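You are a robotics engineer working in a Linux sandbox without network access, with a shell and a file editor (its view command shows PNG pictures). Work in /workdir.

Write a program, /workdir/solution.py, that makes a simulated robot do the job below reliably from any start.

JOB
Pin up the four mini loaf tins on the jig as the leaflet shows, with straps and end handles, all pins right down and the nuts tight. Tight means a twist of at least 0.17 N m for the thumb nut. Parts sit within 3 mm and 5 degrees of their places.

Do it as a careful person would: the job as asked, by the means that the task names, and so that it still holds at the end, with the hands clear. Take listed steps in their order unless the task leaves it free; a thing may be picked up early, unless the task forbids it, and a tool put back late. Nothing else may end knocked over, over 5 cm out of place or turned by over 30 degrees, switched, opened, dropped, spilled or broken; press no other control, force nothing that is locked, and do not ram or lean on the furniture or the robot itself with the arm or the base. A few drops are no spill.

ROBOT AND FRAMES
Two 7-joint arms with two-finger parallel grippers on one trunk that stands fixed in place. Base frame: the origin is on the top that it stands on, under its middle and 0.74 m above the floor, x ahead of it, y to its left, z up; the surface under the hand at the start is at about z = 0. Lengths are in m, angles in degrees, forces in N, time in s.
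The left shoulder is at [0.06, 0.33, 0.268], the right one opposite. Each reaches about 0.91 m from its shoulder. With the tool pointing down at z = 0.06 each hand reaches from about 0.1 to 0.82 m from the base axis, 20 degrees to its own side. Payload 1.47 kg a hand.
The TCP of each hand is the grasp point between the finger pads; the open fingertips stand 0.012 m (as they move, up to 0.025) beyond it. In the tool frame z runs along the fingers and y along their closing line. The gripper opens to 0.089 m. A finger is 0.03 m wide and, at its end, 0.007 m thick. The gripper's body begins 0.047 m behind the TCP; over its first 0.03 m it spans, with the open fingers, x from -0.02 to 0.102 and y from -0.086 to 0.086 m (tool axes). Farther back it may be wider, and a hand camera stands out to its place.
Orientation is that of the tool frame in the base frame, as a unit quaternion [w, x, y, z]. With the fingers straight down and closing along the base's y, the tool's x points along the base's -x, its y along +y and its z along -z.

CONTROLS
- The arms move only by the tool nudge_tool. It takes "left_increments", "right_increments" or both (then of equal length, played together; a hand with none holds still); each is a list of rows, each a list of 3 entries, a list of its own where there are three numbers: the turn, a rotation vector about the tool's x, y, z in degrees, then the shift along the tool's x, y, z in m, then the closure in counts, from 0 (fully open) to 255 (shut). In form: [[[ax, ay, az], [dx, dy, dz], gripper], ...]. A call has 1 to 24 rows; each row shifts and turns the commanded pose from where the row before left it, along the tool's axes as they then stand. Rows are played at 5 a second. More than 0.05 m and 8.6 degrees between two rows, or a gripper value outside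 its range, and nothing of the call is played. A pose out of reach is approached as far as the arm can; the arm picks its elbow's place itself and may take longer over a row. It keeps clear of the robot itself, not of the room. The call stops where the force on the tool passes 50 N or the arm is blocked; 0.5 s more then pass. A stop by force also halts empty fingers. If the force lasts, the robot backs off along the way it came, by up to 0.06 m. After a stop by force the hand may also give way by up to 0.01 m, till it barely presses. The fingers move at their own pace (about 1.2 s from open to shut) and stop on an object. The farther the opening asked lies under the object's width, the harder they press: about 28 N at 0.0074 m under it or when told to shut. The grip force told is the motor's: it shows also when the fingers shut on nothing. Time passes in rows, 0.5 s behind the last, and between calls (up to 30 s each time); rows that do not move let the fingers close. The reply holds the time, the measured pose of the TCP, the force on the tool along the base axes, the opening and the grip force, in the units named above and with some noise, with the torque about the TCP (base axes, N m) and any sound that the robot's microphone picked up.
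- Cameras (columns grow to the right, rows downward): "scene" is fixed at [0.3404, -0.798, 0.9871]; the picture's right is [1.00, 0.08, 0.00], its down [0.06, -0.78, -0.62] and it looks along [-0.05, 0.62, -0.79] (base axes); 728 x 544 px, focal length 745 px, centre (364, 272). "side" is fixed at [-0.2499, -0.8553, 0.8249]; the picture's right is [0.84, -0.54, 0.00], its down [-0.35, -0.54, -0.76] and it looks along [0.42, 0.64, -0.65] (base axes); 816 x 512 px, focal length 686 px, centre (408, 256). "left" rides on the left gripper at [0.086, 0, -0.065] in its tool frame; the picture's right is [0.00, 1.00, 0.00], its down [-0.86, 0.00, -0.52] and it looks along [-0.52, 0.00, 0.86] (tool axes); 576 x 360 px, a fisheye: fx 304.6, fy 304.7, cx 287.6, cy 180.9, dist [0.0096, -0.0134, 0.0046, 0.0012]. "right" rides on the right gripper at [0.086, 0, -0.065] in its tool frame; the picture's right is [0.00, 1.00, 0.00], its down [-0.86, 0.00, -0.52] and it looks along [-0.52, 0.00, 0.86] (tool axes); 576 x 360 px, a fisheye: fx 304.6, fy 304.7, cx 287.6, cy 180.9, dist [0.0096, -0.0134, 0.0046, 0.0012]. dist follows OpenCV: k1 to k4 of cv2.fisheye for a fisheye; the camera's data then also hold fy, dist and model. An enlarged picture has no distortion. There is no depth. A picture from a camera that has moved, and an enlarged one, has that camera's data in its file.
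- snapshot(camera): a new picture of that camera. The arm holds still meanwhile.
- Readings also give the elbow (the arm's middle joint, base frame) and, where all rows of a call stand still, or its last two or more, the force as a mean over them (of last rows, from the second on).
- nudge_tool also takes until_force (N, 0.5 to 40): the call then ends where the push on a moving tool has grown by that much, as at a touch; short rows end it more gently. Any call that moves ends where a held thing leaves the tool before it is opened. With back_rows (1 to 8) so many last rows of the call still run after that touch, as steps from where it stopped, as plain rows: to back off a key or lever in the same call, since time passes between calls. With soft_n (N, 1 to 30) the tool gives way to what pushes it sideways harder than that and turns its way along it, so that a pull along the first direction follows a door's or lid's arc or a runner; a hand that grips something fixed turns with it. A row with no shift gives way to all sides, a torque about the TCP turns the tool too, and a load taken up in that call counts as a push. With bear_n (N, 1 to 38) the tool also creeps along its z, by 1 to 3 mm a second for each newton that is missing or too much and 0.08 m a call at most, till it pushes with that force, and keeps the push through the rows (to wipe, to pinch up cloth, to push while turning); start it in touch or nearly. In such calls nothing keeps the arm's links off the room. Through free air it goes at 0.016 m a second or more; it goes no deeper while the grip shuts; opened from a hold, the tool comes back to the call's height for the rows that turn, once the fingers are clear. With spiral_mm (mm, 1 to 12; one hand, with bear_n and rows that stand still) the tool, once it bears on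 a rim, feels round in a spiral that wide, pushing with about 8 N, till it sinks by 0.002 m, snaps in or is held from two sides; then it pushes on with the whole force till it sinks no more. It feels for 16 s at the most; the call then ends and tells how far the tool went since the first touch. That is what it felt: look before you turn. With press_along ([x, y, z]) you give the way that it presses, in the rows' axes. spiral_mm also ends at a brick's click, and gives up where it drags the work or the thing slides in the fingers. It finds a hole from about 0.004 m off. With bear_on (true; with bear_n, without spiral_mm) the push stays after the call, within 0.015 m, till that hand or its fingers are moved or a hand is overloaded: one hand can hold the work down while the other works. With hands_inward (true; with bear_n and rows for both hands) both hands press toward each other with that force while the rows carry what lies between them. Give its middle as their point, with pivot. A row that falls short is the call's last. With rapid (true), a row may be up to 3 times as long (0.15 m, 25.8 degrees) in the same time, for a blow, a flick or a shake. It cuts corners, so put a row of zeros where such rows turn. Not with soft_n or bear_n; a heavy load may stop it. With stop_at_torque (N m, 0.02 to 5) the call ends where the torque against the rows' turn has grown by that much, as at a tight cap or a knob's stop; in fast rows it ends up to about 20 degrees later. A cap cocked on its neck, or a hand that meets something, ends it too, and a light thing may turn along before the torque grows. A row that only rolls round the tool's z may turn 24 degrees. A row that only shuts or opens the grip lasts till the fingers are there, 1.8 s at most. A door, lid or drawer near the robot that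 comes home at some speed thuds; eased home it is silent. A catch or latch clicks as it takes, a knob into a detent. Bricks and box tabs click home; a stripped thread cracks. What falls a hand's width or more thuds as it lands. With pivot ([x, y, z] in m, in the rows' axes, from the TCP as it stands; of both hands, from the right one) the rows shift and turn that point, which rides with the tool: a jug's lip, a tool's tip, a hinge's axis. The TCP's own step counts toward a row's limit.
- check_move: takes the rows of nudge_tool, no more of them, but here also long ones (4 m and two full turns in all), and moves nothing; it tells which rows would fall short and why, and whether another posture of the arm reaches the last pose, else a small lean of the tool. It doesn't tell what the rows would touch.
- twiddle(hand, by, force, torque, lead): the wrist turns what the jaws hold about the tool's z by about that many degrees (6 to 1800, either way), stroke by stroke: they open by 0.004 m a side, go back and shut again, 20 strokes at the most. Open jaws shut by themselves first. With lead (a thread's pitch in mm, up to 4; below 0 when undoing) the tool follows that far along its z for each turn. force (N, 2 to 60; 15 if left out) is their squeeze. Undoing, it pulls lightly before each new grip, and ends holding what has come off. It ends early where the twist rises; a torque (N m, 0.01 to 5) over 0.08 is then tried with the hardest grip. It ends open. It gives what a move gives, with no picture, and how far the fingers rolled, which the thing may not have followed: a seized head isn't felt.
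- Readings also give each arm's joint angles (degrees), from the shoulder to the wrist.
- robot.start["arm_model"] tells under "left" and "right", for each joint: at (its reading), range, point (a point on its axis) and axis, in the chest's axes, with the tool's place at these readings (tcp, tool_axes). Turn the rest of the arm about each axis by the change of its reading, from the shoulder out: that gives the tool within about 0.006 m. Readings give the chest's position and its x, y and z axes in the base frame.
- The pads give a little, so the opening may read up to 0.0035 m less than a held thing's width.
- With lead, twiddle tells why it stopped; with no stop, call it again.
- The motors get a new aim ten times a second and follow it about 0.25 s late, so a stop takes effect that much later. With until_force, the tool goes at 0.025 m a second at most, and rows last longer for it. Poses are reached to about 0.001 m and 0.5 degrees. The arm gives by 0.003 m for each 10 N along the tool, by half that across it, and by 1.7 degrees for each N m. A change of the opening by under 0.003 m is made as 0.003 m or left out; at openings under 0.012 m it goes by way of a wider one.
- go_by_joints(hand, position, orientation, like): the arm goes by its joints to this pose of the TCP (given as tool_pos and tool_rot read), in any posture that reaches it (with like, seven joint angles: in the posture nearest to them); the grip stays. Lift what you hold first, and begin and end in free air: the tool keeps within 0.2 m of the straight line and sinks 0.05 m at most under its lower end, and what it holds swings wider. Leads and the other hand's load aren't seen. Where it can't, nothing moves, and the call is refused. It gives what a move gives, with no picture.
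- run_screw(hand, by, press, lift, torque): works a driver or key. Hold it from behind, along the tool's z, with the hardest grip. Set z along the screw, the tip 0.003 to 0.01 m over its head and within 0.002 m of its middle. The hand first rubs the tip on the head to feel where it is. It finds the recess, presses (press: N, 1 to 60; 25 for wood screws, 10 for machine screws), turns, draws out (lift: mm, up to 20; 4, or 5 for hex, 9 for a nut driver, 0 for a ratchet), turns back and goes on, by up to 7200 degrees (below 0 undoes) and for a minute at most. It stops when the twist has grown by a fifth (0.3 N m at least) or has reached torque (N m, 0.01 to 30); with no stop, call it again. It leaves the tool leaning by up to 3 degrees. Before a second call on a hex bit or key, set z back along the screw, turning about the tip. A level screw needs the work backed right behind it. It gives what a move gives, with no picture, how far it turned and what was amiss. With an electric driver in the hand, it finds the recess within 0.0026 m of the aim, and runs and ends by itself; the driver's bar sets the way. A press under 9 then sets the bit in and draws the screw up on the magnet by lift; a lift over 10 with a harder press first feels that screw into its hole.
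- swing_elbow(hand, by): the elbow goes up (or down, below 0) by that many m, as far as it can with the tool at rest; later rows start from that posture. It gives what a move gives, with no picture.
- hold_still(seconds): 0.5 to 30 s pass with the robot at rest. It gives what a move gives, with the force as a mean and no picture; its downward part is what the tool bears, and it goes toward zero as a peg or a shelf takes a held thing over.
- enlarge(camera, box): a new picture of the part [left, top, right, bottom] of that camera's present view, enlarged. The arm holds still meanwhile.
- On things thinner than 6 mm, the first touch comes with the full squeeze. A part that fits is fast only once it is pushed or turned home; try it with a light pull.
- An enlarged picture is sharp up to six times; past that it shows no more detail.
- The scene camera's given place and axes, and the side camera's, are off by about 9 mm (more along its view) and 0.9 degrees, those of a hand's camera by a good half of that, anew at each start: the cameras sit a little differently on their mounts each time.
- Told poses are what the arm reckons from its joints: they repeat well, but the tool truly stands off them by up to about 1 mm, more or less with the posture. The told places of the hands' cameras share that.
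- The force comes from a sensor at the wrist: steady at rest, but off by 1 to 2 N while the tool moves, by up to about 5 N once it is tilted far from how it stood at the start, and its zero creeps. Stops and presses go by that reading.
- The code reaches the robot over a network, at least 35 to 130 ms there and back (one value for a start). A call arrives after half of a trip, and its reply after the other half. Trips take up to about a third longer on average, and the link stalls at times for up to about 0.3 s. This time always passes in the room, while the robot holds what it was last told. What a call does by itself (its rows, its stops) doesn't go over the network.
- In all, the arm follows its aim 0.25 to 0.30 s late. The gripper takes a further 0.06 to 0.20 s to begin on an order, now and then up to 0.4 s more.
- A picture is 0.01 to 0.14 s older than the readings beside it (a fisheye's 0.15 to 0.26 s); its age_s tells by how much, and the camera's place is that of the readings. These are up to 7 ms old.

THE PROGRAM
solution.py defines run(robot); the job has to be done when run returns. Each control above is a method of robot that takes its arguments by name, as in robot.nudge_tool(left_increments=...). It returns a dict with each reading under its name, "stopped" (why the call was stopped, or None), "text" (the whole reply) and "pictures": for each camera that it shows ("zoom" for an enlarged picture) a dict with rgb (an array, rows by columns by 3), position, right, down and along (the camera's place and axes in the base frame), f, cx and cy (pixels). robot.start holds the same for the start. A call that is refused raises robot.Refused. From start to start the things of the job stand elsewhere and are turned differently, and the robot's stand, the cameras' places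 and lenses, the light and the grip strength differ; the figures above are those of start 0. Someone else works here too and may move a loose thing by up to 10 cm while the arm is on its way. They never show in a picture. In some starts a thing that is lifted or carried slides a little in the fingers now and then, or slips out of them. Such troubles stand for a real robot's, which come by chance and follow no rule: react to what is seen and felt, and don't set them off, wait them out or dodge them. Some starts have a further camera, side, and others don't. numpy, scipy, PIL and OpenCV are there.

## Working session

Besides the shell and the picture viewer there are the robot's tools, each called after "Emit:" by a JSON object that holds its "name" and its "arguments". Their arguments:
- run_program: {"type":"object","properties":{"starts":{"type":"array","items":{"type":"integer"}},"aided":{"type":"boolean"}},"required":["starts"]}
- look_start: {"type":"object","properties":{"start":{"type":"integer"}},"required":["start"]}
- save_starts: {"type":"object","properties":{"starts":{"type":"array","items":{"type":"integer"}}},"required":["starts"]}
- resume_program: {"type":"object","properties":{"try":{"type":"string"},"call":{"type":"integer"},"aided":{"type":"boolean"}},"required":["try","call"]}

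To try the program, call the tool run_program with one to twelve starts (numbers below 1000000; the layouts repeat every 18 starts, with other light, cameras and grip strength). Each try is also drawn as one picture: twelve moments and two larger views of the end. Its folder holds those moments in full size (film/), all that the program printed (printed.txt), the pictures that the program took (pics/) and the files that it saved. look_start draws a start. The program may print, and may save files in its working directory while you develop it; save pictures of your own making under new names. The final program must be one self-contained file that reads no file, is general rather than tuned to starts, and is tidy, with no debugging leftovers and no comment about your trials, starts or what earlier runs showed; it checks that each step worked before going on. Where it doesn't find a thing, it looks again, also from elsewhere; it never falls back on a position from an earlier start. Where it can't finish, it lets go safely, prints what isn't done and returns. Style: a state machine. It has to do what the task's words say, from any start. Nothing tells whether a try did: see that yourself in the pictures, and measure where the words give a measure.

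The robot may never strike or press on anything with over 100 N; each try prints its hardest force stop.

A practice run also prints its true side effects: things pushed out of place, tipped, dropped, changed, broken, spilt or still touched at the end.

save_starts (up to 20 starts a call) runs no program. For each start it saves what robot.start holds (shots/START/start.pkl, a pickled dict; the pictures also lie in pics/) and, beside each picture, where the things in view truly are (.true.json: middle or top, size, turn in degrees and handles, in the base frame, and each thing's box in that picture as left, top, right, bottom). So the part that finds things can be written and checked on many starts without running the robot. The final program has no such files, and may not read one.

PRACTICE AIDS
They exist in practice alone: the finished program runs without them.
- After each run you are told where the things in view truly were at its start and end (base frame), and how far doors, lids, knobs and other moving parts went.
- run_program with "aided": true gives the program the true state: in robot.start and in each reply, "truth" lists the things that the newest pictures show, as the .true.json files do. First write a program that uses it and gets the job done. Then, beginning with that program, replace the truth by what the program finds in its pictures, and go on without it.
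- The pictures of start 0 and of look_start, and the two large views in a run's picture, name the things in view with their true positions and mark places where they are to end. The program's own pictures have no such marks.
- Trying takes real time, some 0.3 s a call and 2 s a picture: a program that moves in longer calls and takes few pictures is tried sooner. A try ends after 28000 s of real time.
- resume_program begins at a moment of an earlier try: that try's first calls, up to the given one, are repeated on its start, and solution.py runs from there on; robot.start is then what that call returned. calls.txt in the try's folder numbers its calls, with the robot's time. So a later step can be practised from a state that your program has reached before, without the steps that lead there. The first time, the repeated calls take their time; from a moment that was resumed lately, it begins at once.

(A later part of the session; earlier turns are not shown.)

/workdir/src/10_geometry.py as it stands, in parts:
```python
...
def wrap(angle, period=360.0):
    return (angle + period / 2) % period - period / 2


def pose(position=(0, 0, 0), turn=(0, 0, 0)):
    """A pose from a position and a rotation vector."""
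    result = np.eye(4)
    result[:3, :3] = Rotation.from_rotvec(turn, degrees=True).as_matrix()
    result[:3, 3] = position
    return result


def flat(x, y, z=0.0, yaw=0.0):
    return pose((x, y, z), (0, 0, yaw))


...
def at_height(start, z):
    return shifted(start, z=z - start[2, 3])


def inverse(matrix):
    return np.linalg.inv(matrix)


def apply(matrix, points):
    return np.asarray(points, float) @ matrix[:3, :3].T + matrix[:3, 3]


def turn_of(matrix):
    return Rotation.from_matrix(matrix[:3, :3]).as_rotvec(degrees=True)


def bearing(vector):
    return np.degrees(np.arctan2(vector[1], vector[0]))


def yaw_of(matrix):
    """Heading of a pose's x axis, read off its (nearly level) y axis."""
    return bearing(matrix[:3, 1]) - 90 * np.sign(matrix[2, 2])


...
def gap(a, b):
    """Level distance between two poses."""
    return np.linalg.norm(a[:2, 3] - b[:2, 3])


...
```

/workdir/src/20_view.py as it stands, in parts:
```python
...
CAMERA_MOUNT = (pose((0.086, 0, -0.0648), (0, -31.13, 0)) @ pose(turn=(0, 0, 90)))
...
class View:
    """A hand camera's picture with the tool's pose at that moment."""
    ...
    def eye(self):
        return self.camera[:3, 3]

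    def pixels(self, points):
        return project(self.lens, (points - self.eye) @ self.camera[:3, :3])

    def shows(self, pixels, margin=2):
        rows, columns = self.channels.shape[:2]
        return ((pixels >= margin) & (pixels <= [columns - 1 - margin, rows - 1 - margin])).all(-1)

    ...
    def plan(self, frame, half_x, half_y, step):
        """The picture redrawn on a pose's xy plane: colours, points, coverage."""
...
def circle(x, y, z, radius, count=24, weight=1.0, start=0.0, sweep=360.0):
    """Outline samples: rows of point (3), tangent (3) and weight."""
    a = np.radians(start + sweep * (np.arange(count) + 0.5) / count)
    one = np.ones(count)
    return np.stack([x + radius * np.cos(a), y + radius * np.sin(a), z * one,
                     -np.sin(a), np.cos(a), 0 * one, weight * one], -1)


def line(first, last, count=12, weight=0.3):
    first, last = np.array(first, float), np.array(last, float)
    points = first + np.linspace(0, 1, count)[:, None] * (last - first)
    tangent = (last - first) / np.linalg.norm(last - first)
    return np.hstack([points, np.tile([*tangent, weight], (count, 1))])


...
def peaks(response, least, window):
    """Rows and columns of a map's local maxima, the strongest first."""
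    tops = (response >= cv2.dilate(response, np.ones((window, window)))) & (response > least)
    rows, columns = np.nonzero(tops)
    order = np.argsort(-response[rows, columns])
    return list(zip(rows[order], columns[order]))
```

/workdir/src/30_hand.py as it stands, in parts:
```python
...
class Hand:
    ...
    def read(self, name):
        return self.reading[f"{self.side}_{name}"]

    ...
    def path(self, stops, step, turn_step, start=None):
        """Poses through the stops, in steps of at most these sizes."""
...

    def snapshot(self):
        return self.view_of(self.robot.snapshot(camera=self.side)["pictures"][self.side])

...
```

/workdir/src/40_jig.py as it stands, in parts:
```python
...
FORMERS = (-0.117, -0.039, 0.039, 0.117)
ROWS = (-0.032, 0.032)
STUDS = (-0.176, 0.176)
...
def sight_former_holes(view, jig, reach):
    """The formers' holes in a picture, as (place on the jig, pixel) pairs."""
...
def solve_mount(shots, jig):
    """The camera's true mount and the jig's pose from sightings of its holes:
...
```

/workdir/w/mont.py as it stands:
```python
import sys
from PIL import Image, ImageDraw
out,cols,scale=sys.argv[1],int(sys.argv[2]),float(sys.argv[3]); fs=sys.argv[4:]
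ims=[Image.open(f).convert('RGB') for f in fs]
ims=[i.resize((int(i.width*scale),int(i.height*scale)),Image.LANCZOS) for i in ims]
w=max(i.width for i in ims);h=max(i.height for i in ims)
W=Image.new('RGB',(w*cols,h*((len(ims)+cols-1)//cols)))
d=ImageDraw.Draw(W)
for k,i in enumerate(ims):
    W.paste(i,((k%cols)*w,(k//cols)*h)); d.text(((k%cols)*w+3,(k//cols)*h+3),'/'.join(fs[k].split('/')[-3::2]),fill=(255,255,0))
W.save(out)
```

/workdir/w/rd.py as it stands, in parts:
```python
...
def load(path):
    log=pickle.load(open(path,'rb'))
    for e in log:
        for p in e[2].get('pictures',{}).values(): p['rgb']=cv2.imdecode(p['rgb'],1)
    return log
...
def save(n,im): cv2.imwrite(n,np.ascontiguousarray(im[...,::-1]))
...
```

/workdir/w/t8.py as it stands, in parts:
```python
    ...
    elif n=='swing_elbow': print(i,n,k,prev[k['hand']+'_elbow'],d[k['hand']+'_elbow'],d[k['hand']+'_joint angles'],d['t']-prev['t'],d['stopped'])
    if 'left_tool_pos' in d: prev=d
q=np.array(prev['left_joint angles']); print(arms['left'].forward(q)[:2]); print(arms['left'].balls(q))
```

View /workdir/w/a.png

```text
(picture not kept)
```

```bash
cd /workdir; python3 w/mont.py w/b.png 3 0.75 shots/0/pics/000_side.png shots/1/pics/000_side.png shots/3/pics/000_side.png shots/0/pics/000_scene.png shots/1/pics/000_scene.png shots/3/pics/000_scene.png; cat runs/009_start4/solution.py | tail -60
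```

```text
            rows.append([Rot.from_matrix(R.T@S).as_rotvec(degrees=True).tolist(),(R.T@(q-p)).tolist(),s.g]); p,R=q,S
        return rows
    def go(s,p,R=None,step=0.035,tag='',**kw):
        p=np.array(p,float); R=s.R if R is None else R
        poses=s.path(p,R,step)
        for i in range(0,len(poses),24):
            s.last=s.robot.nudge_tool(**{s.side+'_increments':s.rows(poses[i:i+24])},**kw)
            s.p,s.R=poses[i:i+24][-1]
            if s.last['stopped']: break
        s.after(kw,tag); return s.last
    def after(s,kw,tag):
        m=np.array(s.rd('tool_pos')); err=m-s.p
        if s.last['stopped'] or 'bear_n' in kw or np.linalg.norm(err)>0.003: s.sync()
        else:
            s.n=min(s.n+1,4); s.p=s.p+err/s.n
            s.R=s.R@Rot.from_rotvec(Rot.from_matrix(s.R.T@q2R(s.rd('tool_rot'))).as_rotvec()/s.n).as_matrix()
        if tag or np.linalg.norm(err)>0.003 or s.last['stopped']: s.show(tag,err)
    def show(s,tag,err=0):
        extra=[k+(': '+str(v) if v is not True else '') for k,v in s.last.items() if not any(k.startswith(x) for x in ('left_','right_','chest','text','truth','pictures','stopped')) and k!='t' and 'joints allow' not in k]
        print(tag,'t',s.last['t'],s.rd('tool_pos'),'err',np.round(np.array(err)*1000,1),'F',s.rd('wrist_force'),'M',s.rd('moment'),'w',s.rd('width'),s.rd('grip_force'),s.last['stopped'] or '',extra or '')
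    def still(s,n=1,tag='',**kw):
        s.last=s.robot.nudge_tool(**{s.side+'_increments':[[[0,0,0],[0,0,0],s.g]]*n},**kw); s.after(kw,tag); return s.last
    def grip(s,w,tag=''):
        s.g=int(np.clip(round((0.0892-w)/0.000352),0,255)) if w>0 else 255
        return s.still(1,tag)
    def zoom(s,box=(138,60,438,360)): return s.robot.enlarge(camera=s.side,box=list(box))
class LogRobot:
    def __init__(s,r):
        s.r=r; s.start=r.start; s.Refused=r.Refused; s.log=[('start',{},s.strip(r.start),time.time())]
    def strip(s,d):
        d=dict(d); d['pictures']={k:{a:(b if a!='rgb' else cv2.imencode('.png',b)[1]) for a,b in p.items()} for k,p in d.get('pictures',{}).items()}; return d
    def __getattr__(s,n):
        def f(**k):
            d=getattr(s.r,n)(**k); s.log.append((n,k,s.strip(d),time.time())); return d
        return f
    def save(s): pickle.dump(s.log,open('log.pkl','wb'))
def run(robot):
    robot=LogRobot(robot)
    try: main(robot)
    finally: robot.save()
def main(robot):
    y0=0.25
    L=Hand(robot,'left',215)
    L.grip(0.010); L.go([0.195,-0.106,0.075],frame(0)); L.go([0.195,-0.106,0.04],step=0.002,until_force=3,tag='nut top'); L.go([0.195,-0.106,0.12])
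    for k,(dx,dy,ox) in enumerate(((0.032,-0.176,0),(-0.032,-0.176,0.002))):
        c=np.array([0.324-0.043*k,-0.106,0.0255+0.022])
        L.grip(0.038); L.go([L.p[0],L.p[1],0.14]); L.go([c[0],c[1],0.14],frame(0)); L.go(c+0.03*UP); L.zoom((188,120,388,320))
        L.go(c,step=0.015,until_force=5,tag='at nut'); L.grip(0,'grip nut'); L.go(c+0.03*UP,step=0.01,tag='lifted'); L.go(c+0.09*UP); L.zoom((208,150,368,310))
        d=np.array([0.3005+dx+ox,y0+dy,c[2]-0.004+0.065])
        L.go([d[0],d[1],0.14]); L.go(d+0.02*UP,tag='hover'); L.zoom((208,150,368,310))
        L.go(d,step=0.002,until_force=3,tag='touch'); 
        L.still(2,'spiral',bear_n=8,spiral_mm=3); L.zoom((208,150,368,310))
        for i in range(4):
            L.last=robot.twiddle(hand='left',by=1800,lead=1.0,torque=0.25,force=15); L.sync(); L.show('twiddle'); 
            print([l for l in L.last['text'].split('\n') if not l.startswith(('left_','right_','chest'))])
            L.g=int((0.0892-L.rd('width'))/0.000352)
            L.zoom((208,150,368,310))
            if L.last['stopped'] or 'twist' in L.last['text']: break
        L.grip(0.04); L.go([L.p[0],L.p[1],0.15]); L.zoom((188,100,388,300))
    robot.enlarge(camera='scene',box=[400,280,520,400])
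```

View /workdir/w/b.png

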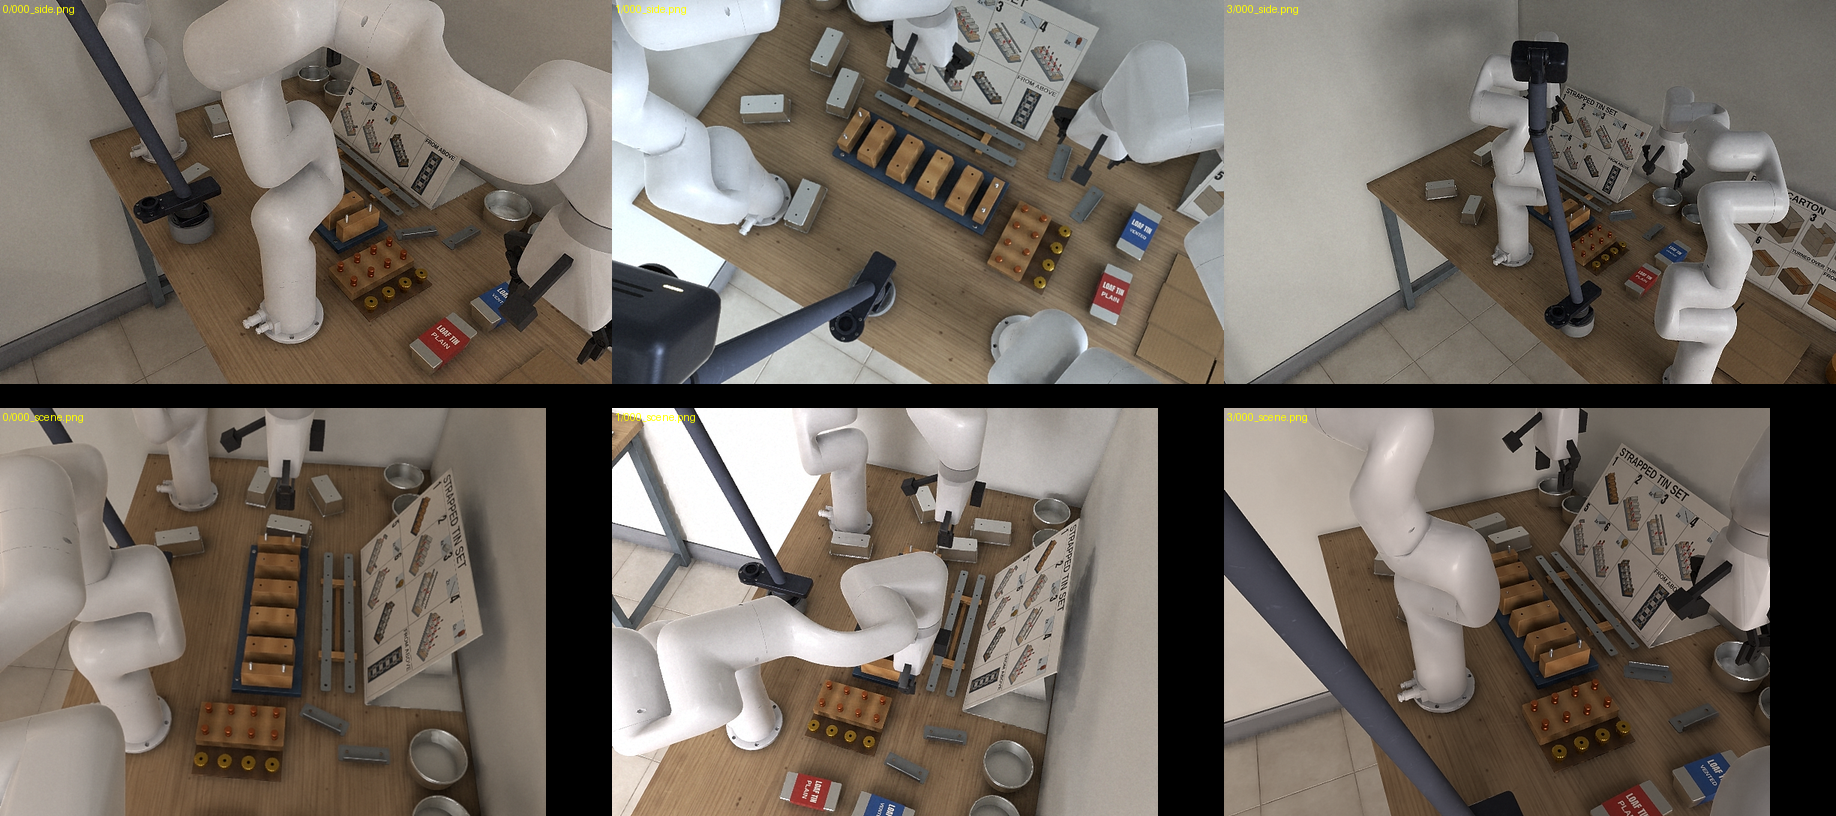

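```bash
cd /workdir; cat > w/lib.py <<'E'
import glob,pickle,sys
for f in sorted(glob.glob('/workdir/src/*.py')): exec(compile(open(f).read(),f,'exec'),globals())
sys.path.insert(0,'/workdir/w')
from rd import load,save
np.set_printoptions(precision=4,suppress=True,linewidth=200)
def toolview(pic,reading,side,mount):
    axes=np.eye(4); axes[:3,:3]=np.stack([pic['right'],pic['down'],pic['along']],-1)
    return View(pic,pose(reading[side+'_tool_pos'],turn_of(axes@inverse(CAMERA_MOUNT))),mount)
def frames(log):
    reading=log[0][2]
    for i,(n,k,d,_) in enumerate(log):
        if 'left_tool_pos' in d: reading=d
        if n in('snapshot','enlarge') and k['camera'] in('left','right'):
            yield i,n,k['camera'],list(d['pictures'].values())[0],reading,d.get('truth')
def draw(view,items,scale=1):
    im=cv2.resize(view.lens['rgb'],None,fx=scale,fy=scale,interpolation=cv2.INTER_CUBIC)
    for outline,place,text,col in items:
        px=(view.pixels(apply(place,outline[:,:3]))+0.5)*scale-0.5
        for p in px:
            if np.all(np.abs(p)<5000): cv2.circle(im,tuple(int(round(v*16)) for v in p),14,col,-1,cv2.LINE_AA,4)
        c=px.mean(0)
        if text and np.all(np.abs(c)<5000): cv2.putText(im,text,tuple(int(v) for v in c),0,0.45,col,1,cv2.LINE_AA)
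    return im
def sheet(name,ims,cols):
    h=max(i.shape[0] for i in ims); w=max(i.shape[1] for i in ims)
    W=np.zeros((h*(-(-len(ims)//cols)),w*cols,3),np.uint8)
    for k,i in enumerate(ims): W[k//cols*h:k//cols*h+i.shape[0],k%cols*w:k%cols*w+i.shape[1]]=i
    save(name,W)
E
cat > w/mkdata.py <<'E'
exec(open('/workdir/w/lib.py').read())
out={}
for run,y0 in (('011_start1',.05),('011_start2',.05),('011_start5',.05),('011_start11',.05),('011_start14',.05),('010_start4',.25),('010_start16',.45),('011_start0',-.05)):
    log=load(f'runs/{run}/log.pkl'); fr=list(frames(log)); mounts={}
    truth={}
    for e in log:
        for o in e[2].get('truth') or []:
            if 'centre' in o: truth[(o['name'],tuple(o['centre']))]=o
    for side in('left','right'):
        jig=flat(0.3,y0); shots=[]; mount=CAMERA_MOUNT
        for i,n,cam,pic,rd,_ in [f for f in fr if f[2]==side and f[1]=='enlarge'][:6]:
            v=toolview(pic,rd,side,mount); s=sight_former_holes(v,jig,0.02 if len(shots)<2 else 0.008)
            if len(s)>=3: shots.append((v,s)); mount,jig,rms=solve_mount(shots,at_height(jig,0))
        if shots: mounts[side]=mount; print(run,side,len(shots),jig[:3,3],rms)
    out[run]=dict(y0=y0,mounts=mounts,truth=list(truth.values()))
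pickle.dump(out,open('w/data.pkl','wb'))
print({o['name'] for r in out.values() for o in r['truth']})
E
python3 w/mkdata.py; python3 - <<'E'
import sys; sys.path.insert(0,'/workdir/w')
from rd import *
for r in ('007','008','009'):
    log=load(f'/workdir/runs/{r}_start4/log.pkl'); print(r,len(log),[ (i,e[1].get('camera')) for i,e in enumerate(log) if e[0]=='enlarge'][:60])
E
```

```text
011_start1 left 6 [ 0.3007  0.0491 -0.001 ] 0.0002951208017352191
011_start1 right 6 [0.2995 0.05   0.0006] 0.0001489283854605577
011_start2 left 6 [0.3002 0.0498 0.    ] 0.00012909965819945046
011_start2 right 6 [0.2999 0.0496 0.0009] 0.00031732540255227
011_start5 left 6 [0.2996 0.0499 0.0011] 0.00010791564625140043
011_start5 right 6 [0.3002 0.0499 0.0006] 0.0002113377171196616
011_start11 left 6 [0.3    0.05   0.0005] 0.00011069799498904249
011_start11 right 6 [0.3012 0.0497 0.0006] 0.00037153383183281585
011_start14 left 6 [0.3001 0.0501 0.0005] 0.00016848402525921073
011_start14 right 6 [0.3004 0.0498 0.001 ] 0.00020718521627743382
010_start4 left 6 [0.3004 0.2502 0.0002] 0.00033913072500287055
010_start16 left 6 [ 0.3006  0.4501 -0.0001] 0.00030379950838007913
011_start0 left 6 [ 0.2993 -0.0501  0.0002] 0.00021613511273029762
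{'flat strap', 'mini loaf tin', 'tack pin', 'end handle'}
007 120 [(30, 'left'), (34, 'left'), (37, 'left'), (41, 'left'), (45, 'left'), (49, 'left'), (52, 'left'), (56, 'left'), (60, 'left'), (64, 'left'), (67, 'left'), (71, 'left'), (75, 'left'), (79, 'left'), (82, 'left'), (86, 'left'), (90, 'left'), (94, 'left'), (97, 'left'), (98, 'scene'), (102, 'left'), (106, 'left'), (110, 'left'), (113, 'left'), (114, 'scene'), (118, 'left'), (119, 'scene')]
008 123 [(1, 'scene'), (6, 'left'), (11, 'left'), (14, 'left'), (16, 'left'), (18, 'left'), (21, 'left'), (26, 'left'), (31, 'left'), (34, 'left'), (36, 'left'), (38, 'left'), (41, 'left'), (46, 'left'), (51, 'left'), (54, 'left'), (56, 'left'), (59, 'left'), (62, 'left'), (67, 'left'), (72, 'left'), (75, 'left'), (77, 'left'), (80, 'left'), (83, 'left'), (88, 'left'), (92, 'left'), (95, 'left'), (99, 'left'), (104, 'left'), (108, 'left'), (111, 'left'), (115, 'left'), (118, 'left'), (120, 'left'), (122, 'scene')]
009 56 [(9, 'left'), (14, 'left'), (17, 'left'), (20, 'left'), (22, 'left'), (24, 'left'), (26, 'left'), (29, 'left'), (34, 'left'), (39, 'left'), (42, 'left'), (45, 'left'), (47, 'left'), (49, 'left'), (51, 'left'), (54, 'left'), (55, 'scene')]
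```

```bash
cd /workdir; cat > src/50_parts.py <<'E'


# ---------------------------------------------------------------------------
# The parts.  A part's frame has z up from the face that it rests on and x along
# its length; a round part's x points towards the camera that sees it.
# ---------------------------------------------------------------------------


def holes(places, z, radius):
    return np.vstack([circle(x, 0, z, radius) for x in places])


def sides(half_x, low_y, high_y, z, count=12):
    """The straight stretches of a rectangle with rounded corners."""
    x, ends = half_x - 0.004, (low_y + 0.004, high_y - 0.004)
    return np.vstack([line((-x, y, z), (x, y, z), count, 0.05) for y in (low_y, high_y)]
                     + [line((x, ends[0], z), (x, ends[1], z), 6, 0.05) for x in (-half_x, half_x)])


class Tin:
    name = "tin"
    half, top, rest, period = (0.048, 0.021), 0.042, 0.0, 180
    outline = np.vstack([holes(ROWS, top, 0.0025), sides(0.048, -0.021, 0.021, 0.041)])
    tint = (0, -1, -1)


class Strap:
    name = "strap"
    half, top, rest, period = (0.189, 0.01), 0.0025, 0.0142, 180
    outline = np.vstack([holes(FORMERS, top, 0.0025), holes(STUDS, top, 0.00335),
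                         sides(0.189, -0.01, 0.01, top, 48)])
    tint = (0, -1, -1)


class Handle:
    """Its lip stands on the +y side."""
    name = "end handle"
    half, top, rest, period = (0.048, 0.016), 0.0025, 0.0, 360
    outline = np.vstack([holes(ROWS, top, 0.0033), sides(0.048, -0.013, 0.019, top)[12 * 0:12],
                         sides(0.048, -0.013, 0.019, top)[24:],
                         line((-0.037, 0.0178, 0.017), (0.037, 0.0178, 0.017), 12, 0.02)])
    tint = (0, -1, -1)


class Pin:
    name = "pin"
    half, top, rest, period = (0.007, 0.007), 0.02, 0.025, 0
    outline = np.vstack([circle(0, 0, 0.0195, 0.0068, 24), circle(0, 0, 0, 0.007, 12, 1, -70, 140)])
    tint = (0, 1, -0.3)


class Nut:
    name = "thumb nut"
    half, top, rest, period = (0.013, 0.013), 0.027, 0.004, 0
    outline = np.vstack([circle(0, 0, top, 0.0034, 24), circle(0, 0, 0.026, 0.0125, 12, 0.1, 100, 160)])
    tint = (0, -1, 1)


def facing_camera(kind, place, view):
    """A round part's pose turned towards the camera."""
    if kind.period:
        return place
    eye = apply(inverse(place), view.eye)
    return place @ flat(0, 0, 0, bearing(eye))


def glimpses(view, kind, rest, least):
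    """Rough poses of patches with a part's colour and size: (pose, match)."""
    step = 0.003 if kind.period else 0.002
    height = rest + kind.top * (1 if kind.period else 0.75)
    reach = min(1.3 * (view.eye[2] - height), 0.42)
    ahead = view.camera[:2, 2] / -view.camera[2, 2] * (view.eye[2] - height)
    colours, points, seen = view.plan(flat(*(view.eye[:2] + 0.5 * ahead), height), reach, reach, step)
    tint = colours @ np.float32(kind.tint)
    tint = np.clip(np.where(seen, tint - np.median(tint[seen]), 0), -0.1, 0.6).astype(np.float32)
    margin = 0.008
    size = np.arange(-int((np.hypot(*kind.half) + margin) / step), 1) * step
    x, y = np.meshgrid(*[np.r_[size, -size[-2::-1]]] * 2)
    turn = np.clip(np.degrees(0.008 / kind.half[0]), 2, 10)
    yaws = np.arange(0, 180, turn) if kind.period else [0.0]
    matches = []
    for yaw in yaws:
        u, v, _ = np.moveaxis(apply(flat(0, 0, 0, -yaw), np.stack([x, y, 0 * x], -1)), -1, 0)
        outside = (np.maximum(abs(u) - kind.half[0], abs(v) - kind.half[1]) if kind.period
                   else np.hypot(u, v) - kind.half[0])
        inner, rim = np.float32(outside <= 0), np.float32((outside > 0) & (outside <= margin))
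        mean_in, mean_rim, square = (cv2.filter2D(image, -1, kernel / kernel.sum())
                                     for image, kernel in ((tint, inner), (tint, rim), (tint ** 2, inner / inner.sum() + rim / rim.sum())))
        spread = np.maximum(square - (mean_in + mean_rim) ** 2 / 4, 0)
        matches.append((mean_in - mean_rim) / 2 / np.sqrt(spread + 0.05 ** 2))
    matches = np.array(matches)
    window = 2 * int(kind.half[1] / step) + 1
    return [(flat(*points[row, column, :2], rest, yaws[matches[:, row, column].argmax()]),
             matches[:, row, column].max())
            for row, column in peaks(matches.max(0), least, window)[:16]]
E
cat > w/d1.py <<'E'
exec(open('/workdir/w/lib.py').read())
import time
data=pickle.load(open('w/data.pkl','rb'))
kind={'tin':Tin,'strap':Strap,'handle':Handle,'pin':Pin,'nut':Nut}[sys.argv[1]]
def truths(run,kind):
    D=data[run]; out=[]
    for o in D['truth']:
        c=o['centre']
        if kind is Tin and o['name']=='mini loaf tin': out.append(flat(c[0],c[1],0,o['yaw']+90))
        if kind is Strap and o['name']=='flat strap': out.append(flat(c[0],c[1],kind.rest,o['yaw']))
        if kind is Handle and o['name']=='end handle': out.append(flat(c[0],c[1],0,o['yaw']-90)@pose((0,-0.003,0)))
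        if kind is Pin and o['name']=='tack pin': out.append(flat(c[0],c[1],kind.rest))
    if kind is Nut: out=[flat(0.195+0.043*k,D['y0']-0.356,kind.rest) for k in range(4)]
    return out
if __name__=='__main__':
  for run,D in data.items():
    for i,n,cam,pic,rd,_ in list(frames(load(f'runs/{run}/log.pkl')))[1:]:
        if n!='snapshot': continue
        v=toolview(pic,rd,cam,D['mounts'][cam]); t0=time.time()
        g=glimpses(v,kind,kind.rest,0.4); T=truths(run,kind); dt=time.time()-t0
        vis=[t for t in T if v.shows(v.pixels(apply(t,[(a*kind.half[0],b*kind.half[1],kind.top) for a in(-1,1) for b in(-1,1)]))).all()]
        hit=[]
        for t in vis:
            m=[(round(float(s),2),round(gap(p,t)*1000),round(wrap(yaw_of(p)-yaw_of(t),180)) if kind.period else 0) for p,s in g if gap(p,t)<0.015]
            hit.append(m[0] if m else ('miss',round(float(np.linalg.norm(v.eye-t[:3,3])),2)))
        print(run,i,'%.1fs'%dt,hit,'false',[round(float(s),2) for p,s in g if all(gap(p,t)>0.015 for t in T)][:5])
E
python3 w/d1.py tin
```

```text
011_start1 26 0.4s [(0.68, 8, 2), (0.74, 7, 2), (0.64, 2, 0)] false [0.5, 0.5, 0.49, 0.48, 0.47]
011_start1 29 0.3s [(0.42, 6, -8), (0.73, 3, 2)] false [0.53, 0.52, 0.46, 0.43, 0.41]
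011_start1 32 0.3s [('miss', 0.46), (0.49, 8, -8)] false [0.55, 0.53, 0.52, 0.52, 0.5]
011_start1 54 0.2s [] false [0.7, 0.65, 0.64, 0.57, 0.55]
011_start1 57 0.2s [] false [0.66, 0.65, 0.6, 0.59, 0.53]
011_start1 60 0.4s [] false [0.77, 0.57, 0.56, 0.55, 0.54]
011_start2 26 0.4s [(0.55, 3, 2), (0.68, 3, -4), (0.66, 3, -3), (0.69, 1, 5)] false [0.51, 0.49, 0.48, 0.48, 0.47]
011_start2 29 0.4s [(0.66, 2, 2), (0.65, 1, 5)] false [0.52, 0.5, 0.46, 0.45, 0.45]
011_start2 32 0.4s [('miss', 0.45), ('miss', 0.56)] false [0.79, 0.59, 0.54, 0.52, 0.52]
011_start2 55 0.2s [] false [0.67, 0.64, 0.6, 0.55, 0.55]
011_start2 58 0.2s [] false [0.65, 0.64, 0.62, 0.57, 0.51]
011_start2 61 0.4s [] false [0.7, 0.69, 0.65, 0.6, 0.56]
011_start5 26 0.4s [(0.59, 2, 6), (0.69, 3, 3), (0.72, 1, -4)] false [0.59, 0.57, 0.52, 0.49, 0.48]
011_start5 29 0.4s [(0.61, 2, -3), (0.65, 1, 3)] false [0.53, 0.48, 0.47, 0.45, 0.45]
011_start5 32 0.4s [(0.56, 2, -4), ('miss', 0.58)] false [0.64, 0.6, 0.59, 0.54, 0.52]
011_start5 54 0.1s [] false [0.72, 0.65, 0.6, 0.59, 0.55]
011_start5 57 0.1s [] false [0.65, 0.63, 0.61, 0.57, 0.56]
011_start5 60 0.5s [] false [0.77, 0.56, 0.56, 0.54, 0.53]
011_start11 26 0.4s [(0.58, 4, 5), (0.66, 2, -1)] false [0.51, 0.5, 0.49, 0.48, 0.47]
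011_start11 29 0.4s [(0.52, 3, 5), (0.72, 2, -1)] false [0.5, 0.48, 0.47, 0.44, 0.44]
011_start11 32 0.4s [(0.5, 6, -6), ('miss', 0.58)] false [0.66, 0.53, 0.52, 0.51, 0.5]
011_start11 54 0.2s [] false [0.68, 0.64, 0.57, 0.55, 0.53]
011_start11 57 0.2s [] false [0.72, 0.65, 0.63, 0.57, 0.55]
011_start11 60 0.4s [('miss', 0.66)] false [0.76, 0.72, 0.68, 0.65, 0.63]
011_start14 26 0.4s [(0.7, 2, 1), (0.66, 6, 3), (0.64, 3, -6), (0.73, 3, -4)] false [0.66, 0.5, 0.5, 0.49, 0.48]
011_start14 29 0.4s [(0.78, 1, 1), (0.72, 1, 3), (0.74, 1, -4)] false [0.56, 0.52, 0.49, 0.48, 0.46]
011_start14 32 0.4s [('miss', 0.48)] false [0.64, 0.55, 0.51, 0.51, 0.51]
011_start14 54 0.1s [] false [0.71, 0.66, 0.59, 0.56, 0.52]
011_start14 57 0.2s [] false [0.71, 0.67, 0.63, 0.62, 0.56]
011_start14 60 0.4s [] false [0.7, 0.66, 0.63, 0.6, 0.58]
010_start4 26 0.4s [(0.69, 5, 4), (0.73, 0, 1), (0.62, 2, -4), (0.6, 2, 2)] false [0.56, 0.54, 0.54, 0.49, 0.48]
010_start4 29 0.4s [(0.61, 1, 4), (0.69, 2, 1), (0.71, 0, 2)] false [0.47, 0.47, 0.45, 0.42, 0.42]
010_start4 32 0.4s [] false [0.48, 0.47, 0.46, 0.46, 0.45]
010_start4 35 0.2s [] false [0.7, 0.64, 0.61, 0.57, 0.55]
010_start4 38 0.1s [] false [0.71, 0.63, 0.57, 0.55, 0.53]
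010_start4 41 0.4s [] false [0.75, 0.68, 0.57, 0.56, 0.55]
010_start16 25 0.4s [(0.65, 2, -4), (0.65, 1, 4), (0.66, 2, 0)] false [0.56, 0.51, 0.47, 0.47, 0.44]
010_start16 28 0.4s [(0.75, 3, 2), (0.68, 1, -4)] false [0.52, 0.5, 0.49, 0.49, 0.48]
010_start16 31 0.4s [(0.53, 7, 4), ('miss', 0.54)] false [0.77, 0.65, 0.53, 0.53, 0.51]
010_start16 34 0.2s [] false [0.68, 0.67, 0.57, 0.56, 0.53]
010_start16 37 0.1s [] false [0.57, 0.55, 0.54, 0.53, 0.53]
010_start16 40 0.4s [('miss', 0.64)] false [0.72, 0.71, 0.68, 0.57, 0.56]
011_start0 25 0.4s [('miss', 0.56), (0.75, 2, -2), (0.6, 3, 2), (0.65, 4, 1)] false [0.66, 0.59, 0.53, 0.5, 0.5]
```

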